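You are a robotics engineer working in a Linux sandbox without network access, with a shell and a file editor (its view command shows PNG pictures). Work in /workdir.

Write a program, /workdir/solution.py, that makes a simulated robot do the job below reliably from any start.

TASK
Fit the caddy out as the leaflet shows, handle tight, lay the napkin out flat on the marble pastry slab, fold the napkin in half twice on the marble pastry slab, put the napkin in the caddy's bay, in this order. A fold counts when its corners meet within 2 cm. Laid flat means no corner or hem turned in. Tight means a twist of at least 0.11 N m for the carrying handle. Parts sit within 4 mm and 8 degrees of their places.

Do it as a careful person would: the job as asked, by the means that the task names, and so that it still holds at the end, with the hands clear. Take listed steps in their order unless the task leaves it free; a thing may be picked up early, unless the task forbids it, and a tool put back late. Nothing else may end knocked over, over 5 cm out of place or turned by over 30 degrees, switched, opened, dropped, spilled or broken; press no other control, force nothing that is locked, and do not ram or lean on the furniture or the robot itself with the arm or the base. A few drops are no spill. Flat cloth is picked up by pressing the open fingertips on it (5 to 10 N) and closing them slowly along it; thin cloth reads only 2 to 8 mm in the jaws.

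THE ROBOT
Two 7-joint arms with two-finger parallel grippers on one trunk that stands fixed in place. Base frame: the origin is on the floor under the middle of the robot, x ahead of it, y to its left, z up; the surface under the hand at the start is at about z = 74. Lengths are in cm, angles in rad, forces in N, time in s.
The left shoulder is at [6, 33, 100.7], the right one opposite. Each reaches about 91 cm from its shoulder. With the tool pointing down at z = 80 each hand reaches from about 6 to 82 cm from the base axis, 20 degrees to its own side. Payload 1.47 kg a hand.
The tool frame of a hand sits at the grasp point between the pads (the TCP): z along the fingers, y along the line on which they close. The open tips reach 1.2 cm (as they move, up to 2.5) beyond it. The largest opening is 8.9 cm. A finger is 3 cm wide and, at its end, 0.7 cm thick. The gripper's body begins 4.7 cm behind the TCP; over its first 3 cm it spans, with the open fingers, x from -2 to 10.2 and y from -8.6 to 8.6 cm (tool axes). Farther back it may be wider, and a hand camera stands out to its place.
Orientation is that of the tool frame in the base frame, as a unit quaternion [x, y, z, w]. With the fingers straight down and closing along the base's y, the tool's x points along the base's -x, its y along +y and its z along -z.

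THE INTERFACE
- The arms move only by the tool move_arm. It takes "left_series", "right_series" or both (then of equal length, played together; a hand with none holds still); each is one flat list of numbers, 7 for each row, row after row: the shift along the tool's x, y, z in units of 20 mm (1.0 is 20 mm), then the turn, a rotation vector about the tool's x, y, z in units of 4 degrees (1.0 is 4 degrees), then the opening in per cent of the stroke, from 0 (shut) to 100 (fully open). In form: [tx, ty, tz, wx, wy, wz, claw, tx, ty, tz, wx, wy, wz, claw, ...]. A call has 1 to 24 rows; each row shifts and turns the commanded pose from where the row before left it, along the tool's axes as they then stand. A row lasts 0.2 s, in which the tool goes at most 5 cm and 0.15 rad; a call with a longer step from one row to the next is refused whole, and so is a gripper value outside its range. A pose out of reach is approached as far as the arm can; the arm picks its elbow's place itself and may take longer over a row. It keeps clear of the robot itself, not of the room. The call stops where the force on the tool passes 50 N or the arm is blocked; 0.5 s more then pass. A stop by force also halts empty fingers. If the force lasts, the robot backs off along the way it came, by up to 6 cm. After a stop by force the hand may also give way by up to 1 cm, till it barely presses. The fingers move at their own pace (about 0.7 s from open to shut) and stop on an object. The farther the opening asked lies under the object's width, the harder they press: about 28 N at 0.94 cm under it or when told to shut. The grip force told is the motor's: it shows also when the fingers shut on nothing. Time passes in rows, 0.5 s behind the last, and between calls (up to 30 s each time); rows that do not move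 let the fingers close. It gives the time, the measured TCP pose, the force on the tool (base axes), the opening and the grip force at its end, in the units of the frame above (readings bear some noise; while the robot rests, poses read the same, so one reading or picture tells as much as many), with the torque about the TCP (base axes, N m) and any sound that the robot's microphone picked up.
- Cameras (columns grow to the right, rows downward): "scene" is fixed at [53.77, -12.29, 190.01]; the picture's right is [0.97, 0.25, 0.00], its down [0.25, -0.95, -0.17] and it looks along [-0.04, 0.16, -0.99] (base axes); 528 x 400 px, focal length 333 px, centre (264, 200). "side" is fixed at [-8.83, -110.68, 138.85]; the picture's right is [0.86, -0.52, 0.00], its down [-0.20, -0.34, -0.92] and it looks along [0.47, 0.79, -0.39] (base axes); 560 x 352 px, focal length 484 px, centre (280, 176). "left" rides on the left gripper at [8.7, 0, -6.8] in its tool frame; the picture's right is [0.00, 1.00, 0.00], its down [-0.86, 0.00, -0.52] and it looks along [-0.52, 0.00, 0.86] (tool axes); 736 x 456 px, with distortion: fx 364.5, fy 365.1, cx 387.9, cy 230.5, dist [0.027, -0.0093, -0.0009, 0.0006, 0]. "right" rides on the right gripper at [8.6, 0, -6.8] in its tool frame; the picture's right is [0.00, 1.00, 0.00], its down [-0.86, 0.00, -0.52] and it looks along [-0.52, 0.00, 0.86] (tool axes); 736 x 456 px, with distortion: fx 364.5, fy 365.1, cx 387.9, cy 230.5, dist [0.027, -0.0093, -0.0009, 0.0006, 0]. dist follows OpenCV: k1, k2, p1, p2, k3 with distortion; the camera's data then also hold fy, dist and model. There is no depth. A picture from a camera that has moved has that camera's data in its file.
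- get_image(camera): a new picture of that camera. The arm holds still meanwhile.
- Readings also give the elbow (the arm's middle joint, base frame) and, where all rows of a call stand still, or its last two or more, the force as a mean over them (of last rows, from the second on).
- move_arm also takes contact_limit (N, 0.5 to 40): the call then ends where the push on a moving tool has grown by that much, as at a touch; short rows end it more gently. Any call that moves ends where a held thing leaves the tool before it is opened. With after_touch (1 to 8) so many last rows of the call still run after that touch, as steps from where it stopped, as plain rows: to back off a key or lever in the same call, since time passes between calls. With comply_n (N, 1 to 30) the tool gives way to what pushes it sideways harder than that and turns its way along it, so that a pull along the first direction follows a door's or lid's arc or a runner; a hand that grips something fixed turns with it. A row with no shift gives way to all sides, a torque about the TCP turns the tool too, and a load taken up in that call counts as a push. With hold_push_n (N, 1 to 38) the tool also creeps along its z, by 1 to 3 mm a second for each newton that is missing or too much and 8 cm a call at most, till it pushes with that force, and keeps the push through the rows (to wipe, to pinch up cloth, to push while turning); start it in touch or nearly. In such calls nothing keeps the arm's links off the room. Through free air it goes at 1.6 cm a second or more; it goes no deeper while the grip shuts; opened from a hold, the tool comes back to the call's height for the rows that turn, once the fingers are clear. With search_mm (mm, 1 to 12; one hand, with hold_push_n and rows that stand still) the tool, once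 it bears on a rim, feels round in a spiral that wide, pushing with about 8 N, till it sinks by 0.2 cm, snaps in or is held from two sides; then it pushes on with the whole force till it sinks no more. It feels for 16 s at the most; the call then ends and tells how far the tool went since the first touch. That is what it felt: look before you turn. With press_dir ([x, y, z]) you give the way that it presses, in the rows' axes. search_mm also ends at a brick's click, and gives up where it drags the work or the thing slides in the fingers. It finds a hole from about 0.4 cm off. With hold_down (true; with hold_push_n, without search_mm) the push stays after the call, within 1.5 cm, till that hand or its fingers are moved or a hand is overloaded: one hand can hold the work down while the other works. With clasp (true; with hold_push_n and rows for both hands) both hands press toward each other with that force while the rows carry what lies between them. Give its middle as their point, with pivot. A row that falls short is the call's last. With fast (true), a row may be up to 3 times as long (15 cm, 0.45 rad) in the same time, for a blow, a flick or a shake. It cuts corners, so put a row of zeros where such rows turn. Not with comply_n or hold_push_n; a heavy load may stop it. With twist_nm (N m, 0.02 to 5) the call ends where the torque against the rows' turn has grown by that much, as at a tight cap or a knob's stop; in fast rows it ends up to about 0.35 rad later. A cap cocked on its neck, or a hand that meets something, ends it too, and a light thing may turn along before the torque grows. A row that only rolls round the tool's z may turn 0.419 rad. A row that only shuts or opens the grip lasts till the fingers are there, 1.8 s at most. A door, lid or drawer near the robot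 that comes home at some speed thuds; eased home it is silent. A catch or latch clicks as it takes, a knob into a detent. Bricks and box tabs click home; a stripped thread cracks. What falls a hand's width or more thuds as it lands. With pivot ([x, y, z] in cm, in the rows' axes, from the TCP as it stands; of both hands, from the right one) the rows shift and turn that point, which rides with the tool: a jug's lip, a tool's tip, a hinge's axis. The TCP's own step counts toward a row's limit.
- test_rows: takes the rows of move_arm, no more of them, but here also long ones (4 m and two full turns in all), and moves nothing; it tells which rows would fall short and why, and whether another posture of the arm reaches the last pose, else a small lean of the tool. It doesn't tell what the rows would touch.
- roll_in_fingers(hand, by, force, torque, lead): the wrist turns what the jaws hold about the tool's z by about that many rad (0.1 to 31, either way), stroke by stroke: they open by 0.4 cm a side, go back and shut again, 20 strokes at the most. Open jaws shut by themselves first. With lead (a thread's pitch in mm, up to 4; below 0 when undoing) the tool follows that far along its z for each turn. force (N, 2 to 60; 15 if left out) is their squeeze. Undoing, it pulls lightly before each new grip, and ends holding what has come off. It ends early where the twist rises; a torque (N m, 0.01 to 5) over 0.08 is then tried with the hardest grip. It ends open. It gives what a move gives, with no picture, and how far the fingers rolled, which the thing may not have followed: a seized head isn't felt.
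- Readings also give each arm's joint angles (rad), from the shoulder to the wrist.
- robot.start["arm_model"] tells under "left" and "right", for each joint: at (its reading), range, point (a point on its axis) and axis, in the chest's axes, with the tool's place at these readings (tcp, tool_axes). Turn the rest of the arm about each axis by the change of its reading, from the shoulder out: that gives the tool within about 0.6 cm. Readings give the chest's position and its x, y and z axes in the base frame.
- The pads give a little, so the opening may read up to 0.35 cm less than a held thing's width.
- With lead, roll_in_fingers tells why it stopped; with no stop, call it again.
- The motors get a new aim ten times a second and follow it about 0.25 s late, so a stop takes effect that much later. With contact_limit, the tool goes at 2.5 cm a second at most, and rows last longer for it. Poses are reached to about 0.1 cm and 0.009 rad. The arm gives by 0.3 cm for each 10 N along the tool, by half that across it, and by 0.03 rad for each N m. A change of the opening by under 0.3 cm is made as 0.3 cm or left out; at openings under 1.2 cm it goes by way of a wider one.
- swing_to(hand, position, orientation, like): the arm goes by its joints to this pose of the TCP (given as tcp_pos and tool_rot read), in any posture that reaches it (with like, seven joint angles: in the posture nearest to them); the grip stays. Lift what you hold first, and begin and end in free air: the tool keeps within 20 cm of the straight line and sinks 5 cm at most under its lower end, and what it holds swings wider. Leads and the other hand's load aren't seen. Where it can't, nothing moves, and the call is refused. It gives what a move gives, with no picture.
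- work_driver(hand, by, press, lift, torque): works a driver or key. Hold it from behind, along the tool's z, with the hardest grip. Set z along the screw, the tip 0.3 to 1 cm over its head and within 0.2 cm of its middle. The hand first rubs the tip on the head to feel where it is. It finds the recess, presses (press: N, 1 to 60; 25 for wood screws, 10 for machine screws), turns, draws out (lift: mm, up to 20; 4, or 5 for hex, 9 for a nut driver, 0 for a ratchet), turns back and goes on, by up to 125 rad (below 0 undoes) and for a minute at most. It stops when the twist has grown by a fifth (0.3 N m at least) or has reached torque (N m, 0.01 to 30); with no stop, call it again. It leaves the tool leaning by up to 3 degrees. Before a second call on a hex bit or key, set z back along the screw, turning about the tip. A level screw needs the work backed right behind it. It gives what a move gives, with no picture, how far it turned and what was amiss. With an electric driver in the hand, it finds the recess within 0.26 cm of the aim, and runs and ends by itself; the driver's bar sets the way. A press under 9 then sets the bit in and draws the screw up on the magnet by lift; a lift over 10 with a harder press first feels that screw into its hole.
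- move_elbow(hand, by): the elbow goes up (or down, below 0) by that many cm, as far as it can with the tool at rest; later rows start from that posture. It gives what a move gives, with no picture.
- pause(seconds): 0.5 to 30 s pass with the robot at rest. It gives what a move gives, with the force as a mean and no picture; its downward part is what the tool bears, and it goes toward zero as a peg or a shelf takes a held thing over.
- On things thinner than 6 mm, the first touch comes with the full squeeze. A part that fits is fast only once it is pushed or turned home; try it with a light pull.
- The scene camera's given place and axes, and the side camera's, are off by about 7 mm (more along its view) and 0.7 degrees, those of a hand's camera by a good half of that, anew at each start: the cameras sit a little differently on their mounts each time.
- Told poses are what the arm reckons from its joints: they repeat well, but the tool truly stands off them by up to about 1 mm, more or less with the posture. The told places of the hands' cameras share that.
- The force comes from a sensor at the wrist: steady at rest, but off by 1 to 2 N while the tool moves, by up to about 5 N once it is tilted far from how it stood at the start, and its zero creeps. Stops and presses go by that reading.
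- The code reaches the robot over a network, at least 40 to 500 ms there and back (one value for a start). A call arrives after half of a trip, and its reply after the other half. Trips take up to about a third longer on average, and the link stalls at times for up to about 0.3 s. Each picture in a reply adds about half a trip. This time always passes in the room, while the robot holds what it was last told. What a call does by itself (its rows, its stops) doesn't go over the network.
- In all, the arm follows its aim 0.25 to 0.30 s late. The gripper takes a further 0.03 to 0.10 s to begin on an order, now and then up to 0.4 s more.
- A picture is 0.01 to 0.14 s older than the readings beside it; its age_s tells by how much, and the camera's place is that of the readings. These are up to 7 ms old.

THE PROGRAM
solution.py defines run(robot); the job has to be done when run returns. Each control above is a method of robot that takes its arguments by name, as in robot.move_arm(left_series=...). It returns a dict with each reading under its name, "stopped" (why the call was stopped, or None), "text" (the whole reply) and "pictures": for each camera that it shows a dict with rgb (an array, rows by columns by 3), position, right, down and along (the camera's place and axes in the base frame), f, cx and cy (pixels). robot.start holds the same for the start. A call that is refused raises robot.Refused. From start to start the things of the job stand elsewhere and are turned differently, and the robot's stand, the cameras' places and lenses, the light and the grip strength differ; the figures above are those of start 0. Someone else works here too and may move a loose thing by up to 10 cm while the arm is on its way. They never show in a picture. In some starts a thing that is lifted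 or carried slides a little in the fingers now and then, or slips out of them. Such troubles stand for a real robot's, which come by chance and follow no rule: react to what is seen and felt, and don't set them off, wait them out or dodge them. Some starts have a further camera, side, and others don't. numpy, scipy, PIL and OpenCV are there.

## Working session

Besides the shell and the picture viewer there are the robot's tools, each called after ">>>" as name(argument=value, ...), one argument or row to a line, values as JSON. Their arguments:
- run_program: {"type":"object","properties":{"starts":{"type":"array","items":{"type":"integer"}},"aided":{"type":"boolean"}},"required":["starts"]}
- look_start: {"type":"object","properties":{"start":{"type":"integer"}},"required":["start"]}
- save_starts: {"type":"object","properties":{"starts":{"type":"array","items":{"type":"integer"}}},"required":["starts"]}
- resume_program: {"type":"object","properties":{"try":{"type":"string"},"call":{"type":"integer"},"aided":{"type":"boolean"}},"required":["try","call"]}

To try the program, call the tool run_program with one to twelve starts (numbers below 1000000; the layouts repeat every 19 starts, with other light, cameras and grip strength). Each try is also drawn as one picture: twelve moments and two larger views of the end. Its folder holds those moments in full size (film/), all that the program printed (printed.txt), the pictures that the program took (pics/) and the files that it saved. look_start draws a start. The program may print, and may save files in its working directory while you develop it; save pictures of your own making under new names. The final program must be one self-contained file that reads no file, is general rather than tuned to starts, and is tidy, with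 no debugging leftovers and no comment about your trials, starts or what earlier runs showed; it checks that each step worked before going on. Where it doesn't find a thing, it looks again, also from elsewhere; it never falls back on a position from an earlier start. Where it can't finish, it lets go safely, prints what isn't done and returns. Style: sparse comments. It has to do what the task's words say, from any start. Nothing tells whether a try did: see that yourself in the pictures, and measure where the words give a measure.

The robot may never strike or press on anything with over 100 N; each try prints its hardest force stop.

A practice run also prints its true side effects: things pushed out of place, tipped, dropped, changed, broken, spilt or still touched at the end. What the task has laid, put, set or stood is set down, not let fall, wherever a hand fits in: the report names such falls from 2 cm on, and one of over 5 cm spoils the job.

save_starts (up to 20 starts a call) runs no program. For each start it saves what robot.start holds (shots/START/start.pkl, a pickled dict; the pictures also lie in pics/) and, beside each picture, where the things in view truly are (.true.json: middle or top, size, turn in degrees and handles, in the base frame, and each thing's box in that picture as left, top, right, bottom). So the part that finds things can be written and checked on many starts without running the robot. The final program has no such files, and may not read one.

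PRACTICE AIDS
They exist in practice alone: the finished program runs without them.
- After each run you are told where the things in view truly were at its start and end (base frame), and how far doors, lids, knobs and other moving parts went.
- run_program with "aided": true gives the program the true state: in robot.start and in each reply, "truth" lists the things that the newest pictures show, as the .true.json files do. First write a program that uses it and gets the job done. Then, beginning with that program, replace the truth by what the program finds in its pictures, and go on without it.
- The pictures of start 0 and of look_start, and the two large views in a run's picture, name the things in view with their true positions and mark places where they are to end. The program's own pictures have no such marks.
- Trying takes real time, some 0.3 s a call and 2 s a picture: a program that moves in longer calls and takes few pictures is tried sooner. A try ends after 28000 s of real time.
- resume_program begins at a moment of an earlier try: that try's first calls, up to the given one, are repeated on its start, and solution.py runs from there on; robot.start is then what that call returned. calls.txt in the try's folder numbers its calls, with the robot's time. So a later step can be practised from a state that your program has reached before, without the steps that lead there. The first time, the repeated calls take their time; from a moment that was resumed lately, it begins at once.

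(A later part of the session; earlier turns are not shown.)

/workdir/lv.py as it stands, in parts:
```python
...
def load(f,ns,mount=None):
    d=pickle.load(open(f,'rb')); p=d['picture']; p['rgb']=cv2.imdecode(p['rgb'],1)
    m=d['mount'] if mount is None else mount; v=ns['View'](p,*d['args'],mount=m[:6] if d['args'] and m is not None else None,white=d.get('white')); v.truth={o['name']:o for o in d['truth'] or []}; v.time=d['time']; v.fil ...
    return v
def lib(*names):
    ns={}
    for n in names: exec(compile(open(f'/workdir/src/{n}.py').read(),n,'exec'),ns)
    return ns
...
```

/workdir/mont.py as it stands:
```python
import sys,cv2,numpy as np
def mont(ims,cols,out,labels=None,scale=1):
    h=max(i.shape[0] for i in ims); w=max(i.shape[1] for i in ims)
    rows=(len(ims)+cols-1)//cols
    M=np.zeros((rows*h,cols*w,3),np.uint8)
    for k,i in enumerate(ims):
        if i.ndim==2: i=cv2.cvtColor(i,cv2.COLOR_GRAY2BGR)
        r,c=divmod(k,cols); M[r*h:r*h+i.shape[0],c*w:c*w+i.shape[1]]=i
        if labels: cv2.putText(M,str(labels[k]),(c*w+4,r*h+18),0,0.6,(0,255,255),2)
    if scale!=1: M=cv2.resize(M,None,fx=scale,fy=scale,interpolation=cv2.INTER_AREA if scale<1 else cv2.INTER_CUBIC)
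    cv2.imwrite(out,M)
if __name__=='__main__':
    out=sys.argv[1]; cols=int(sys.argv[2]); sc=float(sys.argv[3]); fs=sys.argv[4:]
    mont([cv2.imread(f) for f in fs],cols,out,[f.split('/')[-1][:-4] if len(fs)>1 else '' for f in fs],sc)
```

```bash
cd /workdir; sed -n 74,160p src/parts_see.py; sed -n 215,236p src/parts_see.py; python - <<'E'
from lv import *
ns=lib('core')
ims=[load(sorted(glob.glob(f'runs/011_start{s}/view*'))[-1],ns).rgb[:,:,::-1] for s in (24,36)]
mont(ims,2,'/tmp/a.png')
E
```

```text
class Shape:
    """A turned part: its profile as (height, radius, paint up to the next point), and the rims that show.

    key is the (height, paint) that marks it standing, bar the (from, to, paint) that marks it lying.
    """

    def __init__(self, profile, rims, key, bar, crisp=99.0):
        self.profile = np.array([point[:2] for point in profile], float)
        self.height, self.radius = self.profile.max(0)
        self.rims, self.key, self.bar, self.crisp = rims, key, bar, crisp
        self.spots = {}
        for (z0, r0, paint), (z1, r1, _) in zip(profile, profile[1:]):
            if paint:
                inner, outer = self.spots.setdefault(paint, ([], []))
                length, upright = math.hypot(z1 - z0, r1 - r0), z1 - z0 > abs(r1 - r0)
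                angles = np.linspace(-1.2, 1.2, 5) if upright else np.linspace(-np.pi, np.pi, 8, endpoint=False)
                for t in (0.15, 0.5, 0.85) if length > 1 else (0.5,):
                    z, r = z0 + t * (z1 - z0), r0 + t * (r1 - r0)
                    inner += [(z, r, a, (r0 - r1) * r, (z1 - z0) * r) for a in angles]
                    rim = max(r0, r1) if upright else self.radius_at(z0 - 0.05)
                    outer += [(z, rim + 0.5, a) for a in ((-1.57, 1.57) if upright else (-1.57, -2.4, 3.14, 2.4, 1.57))]

    def radius_at(self, z):
        return np.interp(z, *self.profile.T, left=0, right=0)

    def hulls(self, place, grow=0.15):
        ring = np.array([ray(angle) for angle in np.arange(0, 6.3, 0.4)]) @ np.array(sideways(place.axis, UP))
        return [np.concatenate([place.along(z) + (r + grow) * ring for z, r in pair])
                for pair in zip(self.profile, self.profile[1:])]

    def likeness(self, views, feet, axes):
        """How well the pictures' colours fit the part in each of these places, up to 1."""
        sums = {paint: np.zeros((4, len(feet))) for paint in self.spots}
        for view in views:
            sight = unit(view.origin - feet - axes * self.height / 2)
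            frame = np.stack([axes, *sideways(axes, sight)], 1)
            facing = (frame[:, :2] * sight[:, None]).sum(-1)
            for paint, groups in self.spots.items():
                for row, spots in zip((0, 2), groups):
                    z, r, angle, *normal = np.array(spots).T
                    pixels = view.project(feet[:, None] + np.stack([z, r * np.cos(angle), r * np.sin(angle)], 1) @ frame)
                    weight = pixel_values(view.clear, pixels)
                    if normal:
                        weight = weight * np.maximum(facing @ [normal[0], normal[1] * np.cos(angle)], 0) ** 2
                    sums[paint][row] += (weight * pixel_values(view.paints[paint], pixels)).sum(1)
                    sums[paint][row + 1] += weight.sum(1)
        marks = [(inside + 0.1) / (seen + 0.4) - 0.7 * (paint != "cream") * (outside + 1.5) / (around + 2)
                 for paint, (inside, seen, outside, around) in sums.items()]
        return (np.mean(marks, 0) + np.min(marks, 0)) / 2

    def refine(self, views, place, spread, reaches=(12, 8, 5, 3), sunk=-1.0):
        """The place fitted to the part's edges; spread is the leeway (level, upward, tilt), sunk the hidden length."""
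        middle, tilts = place.along(self.height / 2), np.array(sideways(place.axis, UP))

        def moved(shift):
            axis = unit(place.axis + shift[3:] @ tilts)
            return middle + shift[:3] - axis * self.height / 2, axis

        def curves(view, shift):
            foot, axis = moved(shift)
            frame = np.array([axis, *sideways(axis, view.origin - foot)])
            eye = frame @ (view.origin - foot)
            rings = {(z, r) for z, r in self.profile if z <= self.crisp} | set(self.rims)
            spots = [(z, r, a, 0, (z, r) in self.rims) for z, r in sorted(rings)
                     for a in np.linspace(-np.pi, np.pi, int(16 * r), False)]
            for (z0, r0), (z1, r1) in zip(self.profile, self.profile[1:]):
                if r0 == r1 and eye[1] > 0.3 * abs(eye[0]):
                    spots += [(z, r0, side * math.acos(min(r0 / eye[1], 1)), 1, 0)
                              for z in np.arange(z0 + 0.25, z1 - 0.2, 0.5) for side in (-1, 1)]
            z, r, angle, straight, inner = np.array(spots).T
            local = np.stack([z, r * np.cos(angle), r * np.sin(angle)], 1)
            rays = local[:, None] + unit(eye - local)[:, None] * np.outer((1, -1), np.geomspace(0.1, 11, 30)).reshape(-1, 1)
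            free = np.hypot(rays[..., 1], rays[..., 2]) > self.radius_at(rays[..., 0]) - 0.015
            shown = free[:, :30].all(1) & (free[:, 30:].all(1) | (inner > 0)) & (z > sunk)
            ways = np.stack([straight, (straight - 1) * np.sin(angle), (1 - straight) * np.cos(angle)], 1)

            def points(shift):
                foot, axis = moved(shift)
                return foot + local[shown] @ np.array([axis, *sideways(axis, frame[1])])

            return points, ways[shown] @ frame

        level, upward, tilt = spread
        shift, share = fit_edges(views, curves, (level, level, upward, tilt * max(place.axis[2], 0.4), tilt), reaches)
        foot, axis = moved(shift)
        return Place(foot, axis, share, self.likeness(views, foot[None], axis[None])[0])

            if not upright and self.height < 2.5 * self.radius:
                found += self.standing(views, grid, allowed, floor, 0.5)
        return max(found, key=lambda place: place.score - 0.04 * (place.tilt > 0.02))


def shaker(paint, bar):
    return Shape([(0.06, 1.685, paint), (5.2, 1.685, None), (5.33, 1.49, "silver"), (6.24, 1.49, "silver"), (6.6, 0, None)],
                 [(5.33, 1.49), (6.24, 1.49)], (6.2, "silver"), bar)


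SHAPES = {
    "handle": Shape([(0, 0.3, None), (0.8, 0.3, None), (0.801, 0.78, None), (1.08, 0.78, None), (1.3, 0.5, None),
                     (7.7, 0.5, None), (7.701, 0.9, None), (8.15, 1.285, "walnut"), (10.13, 1.285, "walnut"), (10.6, 0.9, "walnut"),
                     (10.601, 0, None)], [], (9.4, "walnut"), (0.2, 7.7, "silver")),
    "salt shaker": shaker("cream", (0, 6.2, "silver")),
    "pepper shaker": shaker("black", (0, 5.2, "black")),
    "toothpick holder": Shape([(0.05, 1.37, "green"), (4.53, 1.37, None), (4.531, 1.0, None), (6.0, 0.95, "dark"),
                               (6.2, 0, None)], [(4.53, 1.14)], (5.2, "dark"), (0, 4.5, "green"), 4.53),
    "mustard pot": Shape([(0.03, 2.19, "yellow"), (4.18, 2.19, "yellow"), (4.19, 1.87, "dark"), (4.2, 0, None)],
                         [(4.19, 1.87)], (3.8, "dark"), (0, 4.2, "yellow"), 4.18),
    "lid": Shape([(0, 1.8, None), (0.62, 1.8, None), (0.621, 2.2, None), (0.8, 2.2, "yellow"), (1.15, 0.7, None),
                  (2.45, 0.7, None), (2.69, 0.52, None), (2.7, 0, None)], [(2.45, 0.7)], (1.0, "yellow"), (0, 1.2, "yellow"))}
```

View /tmp/a.png

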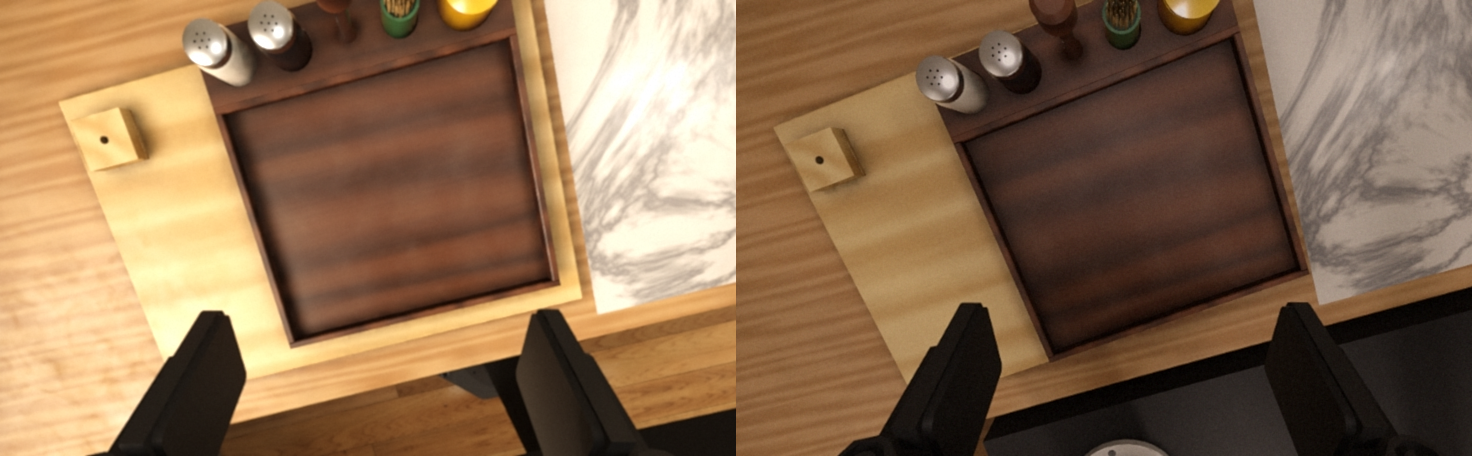

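```bash
cd /workdir && wc -l src/*.py && cat build.sh c.sh x.sh ed.py && cat src/core.py
```

```text
   578 src/cloth_do.py
   439 src/cloth_do_044.py
   531 src/cloth_do_056.py
   209 src/cloth_see.py
   433 src/core.py
    34 src/dbg.py
    32 src/dbgc.py
    17 src/e1.py
    32 src/exp1.py
    28 src/exp10.py
    16 src/exp2.py
    13 src/exp3.py
    47 src/exp4.py
     9 src/exp5.py
    21 src/exp6.py
    19 src/exp7.py
    34 src/exp8.py
    18 src/exp9.py
   354 src/old_cloth_do.py
   400 src/parts_do.py
   236 src/parts_see.py
    14 src/res.py
   187 src/room.py
   165 src/survey.py
    83 src/xl.py
   162 src/xlib.py
  4111 total
#!/bin/bash
cd /workdir; : > solution.py
for f in "$@"; do cat src/$f.py >> solution.py; printf '\n\n' >> solution.py; done
python3 - <<'P'
s=open('/workdir/solution.py').read().rstrip()+'\n'
open('/workdir/solution.py','w').write(s); compile(s,'solution.py','exec')
P
./build.sh core survey room parts_see parts_do cloth_see cloth_do dbg dbgc exp7
./build.sh core survey room parts_see parts_do cloth_see cloth_do dbg dbgc res xl ${1:-e1}
def sub(f,a,b,n=1):
    f='/workdir/src/'+f+'.py'; s=open(f).read(); assert s.count(a)>=1,(f,a); open(f,'w').write(s.replace(a,b,n))
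def between(f,a,b,new):
    f='/workdir/src/'+f+'.py'; s=open(f).read(); i=s.index(a); j=s.index(b,i) if b else len(s); open(f,'w').write(s[:i]+new+s[j:])
"""Fits out the table caddy, then lays out, folds and stows the napkin."""
import copy
import itertools
import math
from contextlib import suppress
from functools import cached_property

import cv2
import numpy as np
from scipy import ndimage
from scipy.optimize import least_squares
from scipy.spatial.transform import Rotation

HANDS = ("left", "right")
OTHER = {"left": "right", "right": "left"}
UP = np.array([0.0, 0.0, 1.0])
STROKE = 8.9
TIP, FINGER = 2.45, 1.5
CAMERA = np.array([8.7, 0, -6.8])


class Failed(Exception):
    """A step that cannot be done."""


class Halted(Exception):
    """A move that ended before its goal."""


class Slipped(Halted):
    """A move that ended because a held thing left the fingers."""


# ---------------------------------------------------------------- geometry

def unit(v):
    v = np.asarray(v, float)
    return v / (np.linalg.norm(v, axis=-1, keepdims=True) + 1e-12)


def norm(v):
    return float(np.linalg.norm(v))


def wrap(angle):
    return (angle + np.pi) % (2 * np.pi) - np.pi


def ray(angle):
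    return np.array([math.cos(angle), math.sin(angle)])


def bearing(v):
    return math.atan2(v[1], v[0])


def across(v):
    return np.array([-v[1], v[0]])


def at(xy, z):
    xy = np.asarray(xy, float)[..., :2]
    return np.concatenate([xy, np.broadcast_to(z, xy.shape[:-1])[..., None]], -1)


def ramp(value, zero, one):
    return np.clip((value - zero) / (one - zero), 0, 1)


def turn(rotvec):
    return Rotation.from_rotvec(rotvec).as_matrix()


def rotvec(matrix):
    return Rotation.from_matrix(matrix).as_rotvec()


def swing(start, end):
    """The rotation vector of the shortest turn from one direction to another."""
    normal = np.cross(start, end)
    return unit(normal) * math.atan2(norm(normal), np.dot(start, end))


def tool(heading, lean=0.0, toward=None):
    """Tool axes with the camera's side at `heading` and the fingers leaning toward `toward`."""
    c, s = ray(heading)
    toward = heading if toward is None else toward
    tilt = np.stack([lean * np.sin(toward), -lean * np.cos(toward), 0 * lean], -1)
    return turn(tilt) @ np.array([[c, s, 0], [s, -c, 0], [0, 0, -1.0]])


def split(axes):
    """Tool axes as (swing away from straight down, heading)."""
    tilt = swing(-UP, axes[:, 2])
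    return tilt, bearing(turn(-tilt) @ axes[:, 0])


def aimed(eye, target, heading):
    """The pose at which the hand's camera stands at `eye` and has `target` in the clear part of its picture."""
    axes = tool(heading)
    axes = turn(swing(axes @ (-0.36, 0, 0.93), target - eye)) @ axes
    return eye - axes @ CAMERA, axes


def tip_length(width):
    return float(np.interp(width, [0, 1.7, 3.5, 5.3, 7.1, 8.9], [2.45, 2.52, 2.44, 2.25, 1.83, 1.22]))


def lattice(*axes):
    return np.stack(np.meshgrid(*axes, indexing="ij"), -1).reshape(-1, len(axes)).astype(float)


class Rect:
    def __init__(self, centre, angle, size=(0, 0)):
        self.centre, self.angle, self.size = np.asarray(centre, float)[:2], angle, np.asarray(size, float)
        self.axes = np.array([ray(angle), across(ray(angle))])

    def local(self, xy):
        return (np.asarray(xy, float)[..., :2] - self.centre) @ self.axes.T

    def world(self, local):
        return self.centre + np.asarray(local, float)[..., :2] @ self.axes

    def margin(self, xy):
        """How far inside the rectangle; below zero outside."""
        return (self.size / 2 - abs(self.local(xy))).min(-1)

    def corners(self):
        return self.world(np.array([(-1, -1), (1, -1), (1, 1), (-1, 1)]) * self.size / 2)


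# ---------------------------------------------------------------- pictures

def pixel_values(image, pixels):
    flat = pixels.astype(np.float32).reshape(-1, 2)
    values = cv2.remap(image, np.resize(flat, (len(flat) // 512 + 1, 512, 2)), None, cv2.INTER_LINEAR)
    return values.reshape((-1,) + image.shape[2:])[:len(flat)].reshape(pixels.shape[:-1] + image.shape[2:])


class View:
    """A picture with the place of its camera."""

    def __init__(self, picture, hand=None, pose=None, width=None, mount=None, white=None):
        self.rgb = np.asarray(picture["rgb"])
        self.hand, self.pose, self.width, self.white = hand, pose, width, white
        axes = np.array([picture["right"], picture["down"], picture["along"]], float).T
        self.told = (np.array(picture["position"], float), Rotation.from_matrix(axes).as_matrix())
        self.focal = np.array([picture["f"], picture.get("fy", picture["f"])], float)
        self.centre = np.array([picture["cx"], picture["cy"]], float) - 0.5
        self.dist = np.array(picture.get("dist", np.zeros(5)), float)
        self.correct(np.zeros(6) if mount is None else mount)
        self.clear = np.ones(self.rgb.shape[:2], np.float32)
        if pose is not None:
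            half, tip = width / 2, tip_length(width) + 0.3
            for side in (-1, 1):
                corners = [(x, side * y, z) for x in (-1.8, 1.8)
                           for y, z in ((half - 0.2, tip), (half + 1.2, tip), (half - 0.2, -4.7),
                                        (half + 2.4, tip - 4.2), (half + 4.4, -4.7))]
                self.hide(pose[0] + np.array(corners) @ pose[1].T)

    def correct(self, mount):
        origin, axes = self.told
        self.origin, self.axes = origin + axes @ mount[:3], axes @ turn(mount[3:])
        return self

    def hide(self, points):
        cv2.fillConvexPoly(self.clear, cv2.convexHull(self.project(points).round().astype(np.int32)), 0)

    def without(self, hulls):
        """The same picture with these bodies masked."""
        view = copy.copy(self)
        view.clear = self.clear.copy()
        for points in hulls:
            if ((points - self.origin) @ self.axes[:, 2]).min() > 1:
                view.hide(points)
        return view

    def _distort(self, x, y):
        k1, k2, p1, p2, k3 = self.dist
        x, y = np.clip(x, -9, 9), np.clip(y, -9, 9)
        r2 = np.minimum(x * x + y * y, 2.5)
        gain = 1 + r2 * (k1 + r2 * (k2 + r2 * k3))
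        return (x * gain + 2 * p1 * x * y + p2 * (r2 + 2 * x * x),
                y * gain + p1 * (r2 + 2 * y * y) + 2 * p2 * x * y)

    def project(self, points):
        local = (np.asarray(points, float) - self.origin) @ self.axes
        depth = np.maximum(local[..., 2], 1e-3)
        x, y = self._distort(local[..., 0] / depth, local[..., 1] / depth)
        return np.stack([x, y], -1) * self.focal + self.centre

    def sample(self, image, points):
        return pixel_values(image, self.project(points))

    def sees(self, points):
        return self.sample(self.clear, points) > 0.99

    @cached_property
    def soft(self):
        return cv2.GaussianBlur(self.rgb.astype(np.float32), (0, 0), 0.8) + 4

    @cached_property
    def paints(self):
        """How much each pixel looks like each of the things' surfaces, from 0 to 1."""
        red, light, blue = np.moveaxis(np.log(self.soft / np.float32(self.white)), -1, 0)
        red, blue = red - light, blue - light
        walnut = ramp(red + 0.6 * blue, 0.09, 0.16) * ramp(light, -0.45, -0.7)
        return {"silver": ramp(blue, -0.2, -0.08) * ramp(red, 0.14, 0.07) * ramp(light, -1.3, -0.9),
                "cream": ramp(light, -0.95, -0.65) * ramp(blue, -0.48, -0.33),
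                "black": ramp(light, -0.85, -1.25) * (1 - walnut * ramp(blue, -0.35, -0.25)),
                "green": ramp(red + 0.38 * blue, -0.04, -0.12) * ramp(red, 0.17, 0.1),
                "yellow": ramp(blue, -0.42, -0.62) * ramp(red, 0.07, 0.13) * ramp(red + 0.4 * blue, 0.05, 0.0),
                "walnut": walnut, "dark": ramp(light, -0.6, -1.0)}


class Grid:
    """A level map: rows run along x, columns along y."""

    def __init__(self, centre, half, step, z):
        self.step, self.z = step, z
        self.corner = np.asarray(centre[:2], float) - half
        self.shape = tuple(int(round(n)) + 1 for n in 2 * np.broadcast_to(half, 2) / step)
        self.xy = self.place(np.moveaxis(np.indices(self.shape), 0, -1))
        self.points = at(self.xy, z)

    def place(self, cells):
        return self.corner + np.asarray(cells, float) * self.step

    def cell(self, xy):
        return (np.asarray(xy, float)[..., :2] - self.corner) / self.step

    def read(self, image, xy):
        return pixel_values(image.astype(np.float32), self.cell(xy)[..., ::-1])


def fit_edges(views, curves, spread, reaches=(6, 3.5, 2.5)):
    """Shifts a model onto the edges in the pictures; gives the shift and the share of edges found in place.

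    curves(view, shift) gives the edge points in sight as a function of the shift, and their directions.
    Each picture may also be off by about a pixel as a whole.
    """
    count, spread = len(spread), np.array(spread, float)
    x = np.zeros(count + 2 * len(views))
    for reach in reaches:
        steps, slopes, gaps, weights, total = np.arange(-reach, reach + 0.1, 0.5), [], [], [], 0
        for index, view in enumerate(views):
            points, ways = curves(view, x[:count] * spread)
            pixels = view.project(points(x[:count] * spread))
            normals = unit(view.project(points(x[:count] * spread) + 0.01 * ways) - pixels)[:, ::-1] * (-1, 1)
            slope, own = np.zeros((len(pixels), len(x))), slice(count + 2 * index, count + 2 * index + 2)
            for i, nudge in enumerate(0.01 * np.eye(count)):
                slope[:, i] = 100 * ((view.project(points((x[:count] + nudge) * spread)) - pixels) * normals).sum(1)
            slope[:, own] = 0.6 * normals
            probes = (pixels + 0.6 * x[own])[:, None] + steps[:, None] * normals[:, None]
            ahead, behind = (pixel_values(view.soft, probes + side * normals[:, None]) for side in (1, -1))
            change = (ahead - behind) / (ahead + behind + 1).mean(1, keepdims=True)
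            change = 2 * np.linalg.norm(2 * change - change[..., 1:2] * (1.6, 1.3, 1.6), axis=-1)
            peak = np.argmax(change * np.exp(-0.7 * (steps / reach) ** 2), 1)
            strength = change[np.arange(len(peak)), peak]
            near = np.maximum(change - 0.7 * strength[:, None], 0) * (abs(steps - steps[peak, None]) < 2.1) + 1e-9
            seen = pixel_values(view.clear, probes).min(1) > 0.99
            slopes.append(slope)
            gaps.append(near @ steps / near.sum(1) + slope @ x)
            weights.append(seen * ramp(strength, 0.05, 0.14))
            total += seen.sum()
        slopes, gaps, weights = map(np.concatenate, (slopes, gaps, weights))
        for _ in range(8):
            misfit = slopes @ x - gaps
            trust = 0.5 * weights / (1 + (misfit / (0.25 * reach)) ** 2)
            x = np.linalg.solve(slopes.T * trust @ slopes + np.eye(len(x)), slopes.T * trust @ gaps)
    return x[:count] * spread, float(weights @ ramp(abs(misfit), 1.6, 0.8) / max(total, 20))


# ---------------------------------------------------------------- robot

class Rig:
    """The two arms and their cameras, addressed by poses in the base frame."""

    def __init__(self, robot):
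        self.robot, self.state = robot, robot.start
        self.grip = dict.fromkeys(HANDS, 100.0)
        self.mount, self.white = {}, {}
        chest = np.array(robot.start["chest position"], float)
        model = robot.start["arm_model"]
        self.shoulder = {hand: chest + model[hand]["point"][0] for hand in HANDS}
        self.sense = {hand: -np.sign(np.dot(model[hand]["axis"][6], model[hand]["tool_axes"][2]))
                      for hand in HANDS}
        self.home = {hand: [*model[hand]["at"][:6], 0.0] for hand in HANDS}
        self.table = 74.0

    def pose(self, hand):
        return (np.array(self.state[hand + "_tcp_pos"], float),
                Rotation.from_quat(self.state[hand + "_tool_rot"]).as_matrix())

    def width(self, hand):
        return float(self.state[hand + "_gripper_width"])

    def force(self, hand):
        return np.array(self.state.get(hand + "_mean force", self.state[hand + "_ft_force"]), float)

    def outward(self, hand, point):
        return bearing(np.asarray(point)[:2] - self.shoulder[hand][:2])

    def wrist(self, hand):
        """How far the camera's side is turned from pointing away from the shoulder."""
        position, axes = self.pose(hand)
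        joint = self.sense[hand] * self.state[hand + "_joint angles"][6]
        return joint + wrap(split(axes)[1] - self.outward(hand, position) - joint)

    def slack(self, hand, position, axes):
        """How much farther the arm could stretch, or fold, at this pose."""
        arm = position - 24.7 * axes[..., 2] - self.shoulder[hand]
        along = (arm * axes[..., 2]).sum(-1)
        stretch = np.hypot(along, np.sqrt((arm * arm).sum(-1) - along ** 2) - 7.6)
        return np.min([64.4 - stretch, np.linalg.norm(arm[..., :2], axis=-1) - 20.0, position[..., 0] - 21.0], axis=0)

    def in_reach(self, hand, position, axes):
        """The nearest pose toward or away from the shoulder that the arm reaches."""
        shifts = np.arange(-40, 40, 0.5)
        positions = position + np.outer(shifts, at(ray(self.outward(hand, position)), 0))
        return positions[np.argmax(np.minimum(self.slack(hand, positions, axes), 0.6) - 0.01 * abs(shifts))], axes

    def call(self, name, **arguments):
        try:
            self.state = getattr(self.robot, name)(**arguments)
        except self.robot.Refused as refusal:
            raise Halted(str(refusal)) from refusal
        return self.state["stopped"]

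    def look(self, camera):
        hand = ()
        if camera in HANDS:
            self.call("pause", seconds=0.5)
            hand = camera, self.pose(camera), self.width(camera), self.mount.get(camera)
        return View(self.picture(camera), *hand, white=self.white.get(camera))

    def picture(self, camera):
        return self.robot.get_image(camera=camera)["pictures"][camera]

    def leg(self, hand, start, end, wrist, step):
        """The poses between two poses, turning the way that the wrist can."""
        (p0, r0), (p1, r1) = start, end
        (swing0, heading0), (swing1, heading1) = split(r0), split(r1)
        spin = wrap(heading1 - heading0)
        after = wrist + spin - wrap(self.outward(hand, p1) - self.outward(hand, p0))
        if abs(after) > max(np.pi, abs(wrist)) and abs(spin) > 0.15:
            spin, after = spin - math.copysign(2 * np.pi, after), after - math.copysign(2 * np.pi, after)
        tilt = norm(swing1 - swing0)
        turning = math.hypot(spin, tilt) + 0.3 * min(abs(spin), tilt)
        count = max(norm(p1 - p0) / step, turning / 0.145, 1)

        def pose_at(t):
            return p0 + t * (p1 - p0), turn(swing0 + t * (swing1 - swing0)) @ tool(heading0 + t * spin)

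        return math.ceil(count - 1e-6), pose_at, after

    def trace(self, stations, step=4.5):
        """Each hand's (position, axes, grip) row by row, through stations that give hands such a triple.

        None keeps a value; a station may also give its own "step" and a least number of "rows".
        """
        hands = [hand for hand in HANDS if any(hand in station for station in stations)]
        trace = {hand: [(*self.pose(hand), self.grip[hand])] for hand in hands}
        wrist = {hand: self.wrist(hand) for hand in hands}
        for station in stations:
            legs = {}
            for hand in hands:
                given = tuple(station.get(hand, ())) + (None,) * 3
                position, axes, grip = (old if new is None else new for old, new in zip(trace[hand][-1], given))
                rows, pose_at, wrist[hand] = self.leg(hand, trace[hand][-1][:2], (position, axes), wrist[hand],
                                                      station.get("step", step))
                legs[hand] = rows, pose_at, float(np.clip(grip, 0, 100))
            count = max(max(rows for rows, _, _ in legs.values()), station.get("rows", 1))
            for hand, (_, pose_at, grip) in legs.items():
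                trace[hand] += [(*pose_at((i + 1) / count), grip) for i in range(count)]
        return trace

    def play(self, rows, **options):
        """Runs rows for one hand or both; tells whether they ended at a touch that was asked for."""
        total = len(next(iter(rows.values())))
        size = math.ceil(total / math.ceil(total / 24))
        for first in range(0, total, size):
            parts = {hand: part[first:first + size] for hand, part in rows.items()}
            self.grip.update({hand: part[-1][6] for hand, part in parts.items()})
            stopped = self.call("move_arm", **options, **{hand + "_series": [float(v) for row in part for v in row]
                                                          for hand, part in parts.items()})
            if stopped and "left the tool" in stopped:
                raise Slipped(stopped)
            if stopped and ("passed its limit" in stopped or "blocked" in stopped):
                raise Halted(stopped)
            if stopped:
                return True
        return False

    @staticmethod
    def rows(trace):
        return [[*(r0.T @ (p1 - p0) / 2), *(np.degrees(rotvec(r0.T @ r1)) / 4), grip]
                for (p0, r0, _), (p1, r1, grip) in zip(trace, trace[1:])]

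    def possible(self, stations):
        """Asks the robot whether its arms could follow the stations."""
        series = {}
        for hand, trace in self.trace(stations).items():
            picks = np.unique(np.linspace(0, len(trace) - 1, 25).round().astype(int))
            series[hand + "_series"] = np.ravel(self.rows([trace[i] for i in picks])).tolist()
        try:
            return "fall short" not in self.robot.test_rows(**series)["text"]
        except self.robot.Refused:
            return True

    def move(self, stations, step=4.5, **options):
        traces = self.trace(stations, step)
        touched = self.play({hand: self.rows(trace) for hand, trace in traces.items()}, **options)
        if not options and any(norm(self.pose(hand)[0] - trace[-1][0]) > 1.5 for hand, trace in traces.items()):
            raise Halted("a pose is out of reach")
        return touched

    def go(self, hand, *stops, step=4.5, **options):
        return self.move([{hand: stop} for stop in stops], step, **options)

    def above(self, hand, height, grip=None):
        """The hand's pose, raised if it is lower than this over the table."""
        position, axes = self.pose(hand)
        return *self.in_reach(hand, at(position, max(position[2], self.table + height)), axes), grip

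    def over(self, hand, spot, height, offset=(0, 0)):
        """The pose for a picture of a spot on the table."""
        eye = at(np.add(spot[:2], offset), self.table + height)
        return self.in_reach(hand, *aimed(eye, at(spot, self.table), self.outward(hand, spot)))

    def parked(self, hand):
        side = np.sign(self.shoulder[hand][1])
        return at(self.shoulder[hand][:2] + [34, 10 * side], self.table + 34), tool(0.3 * side, 0.25)
```

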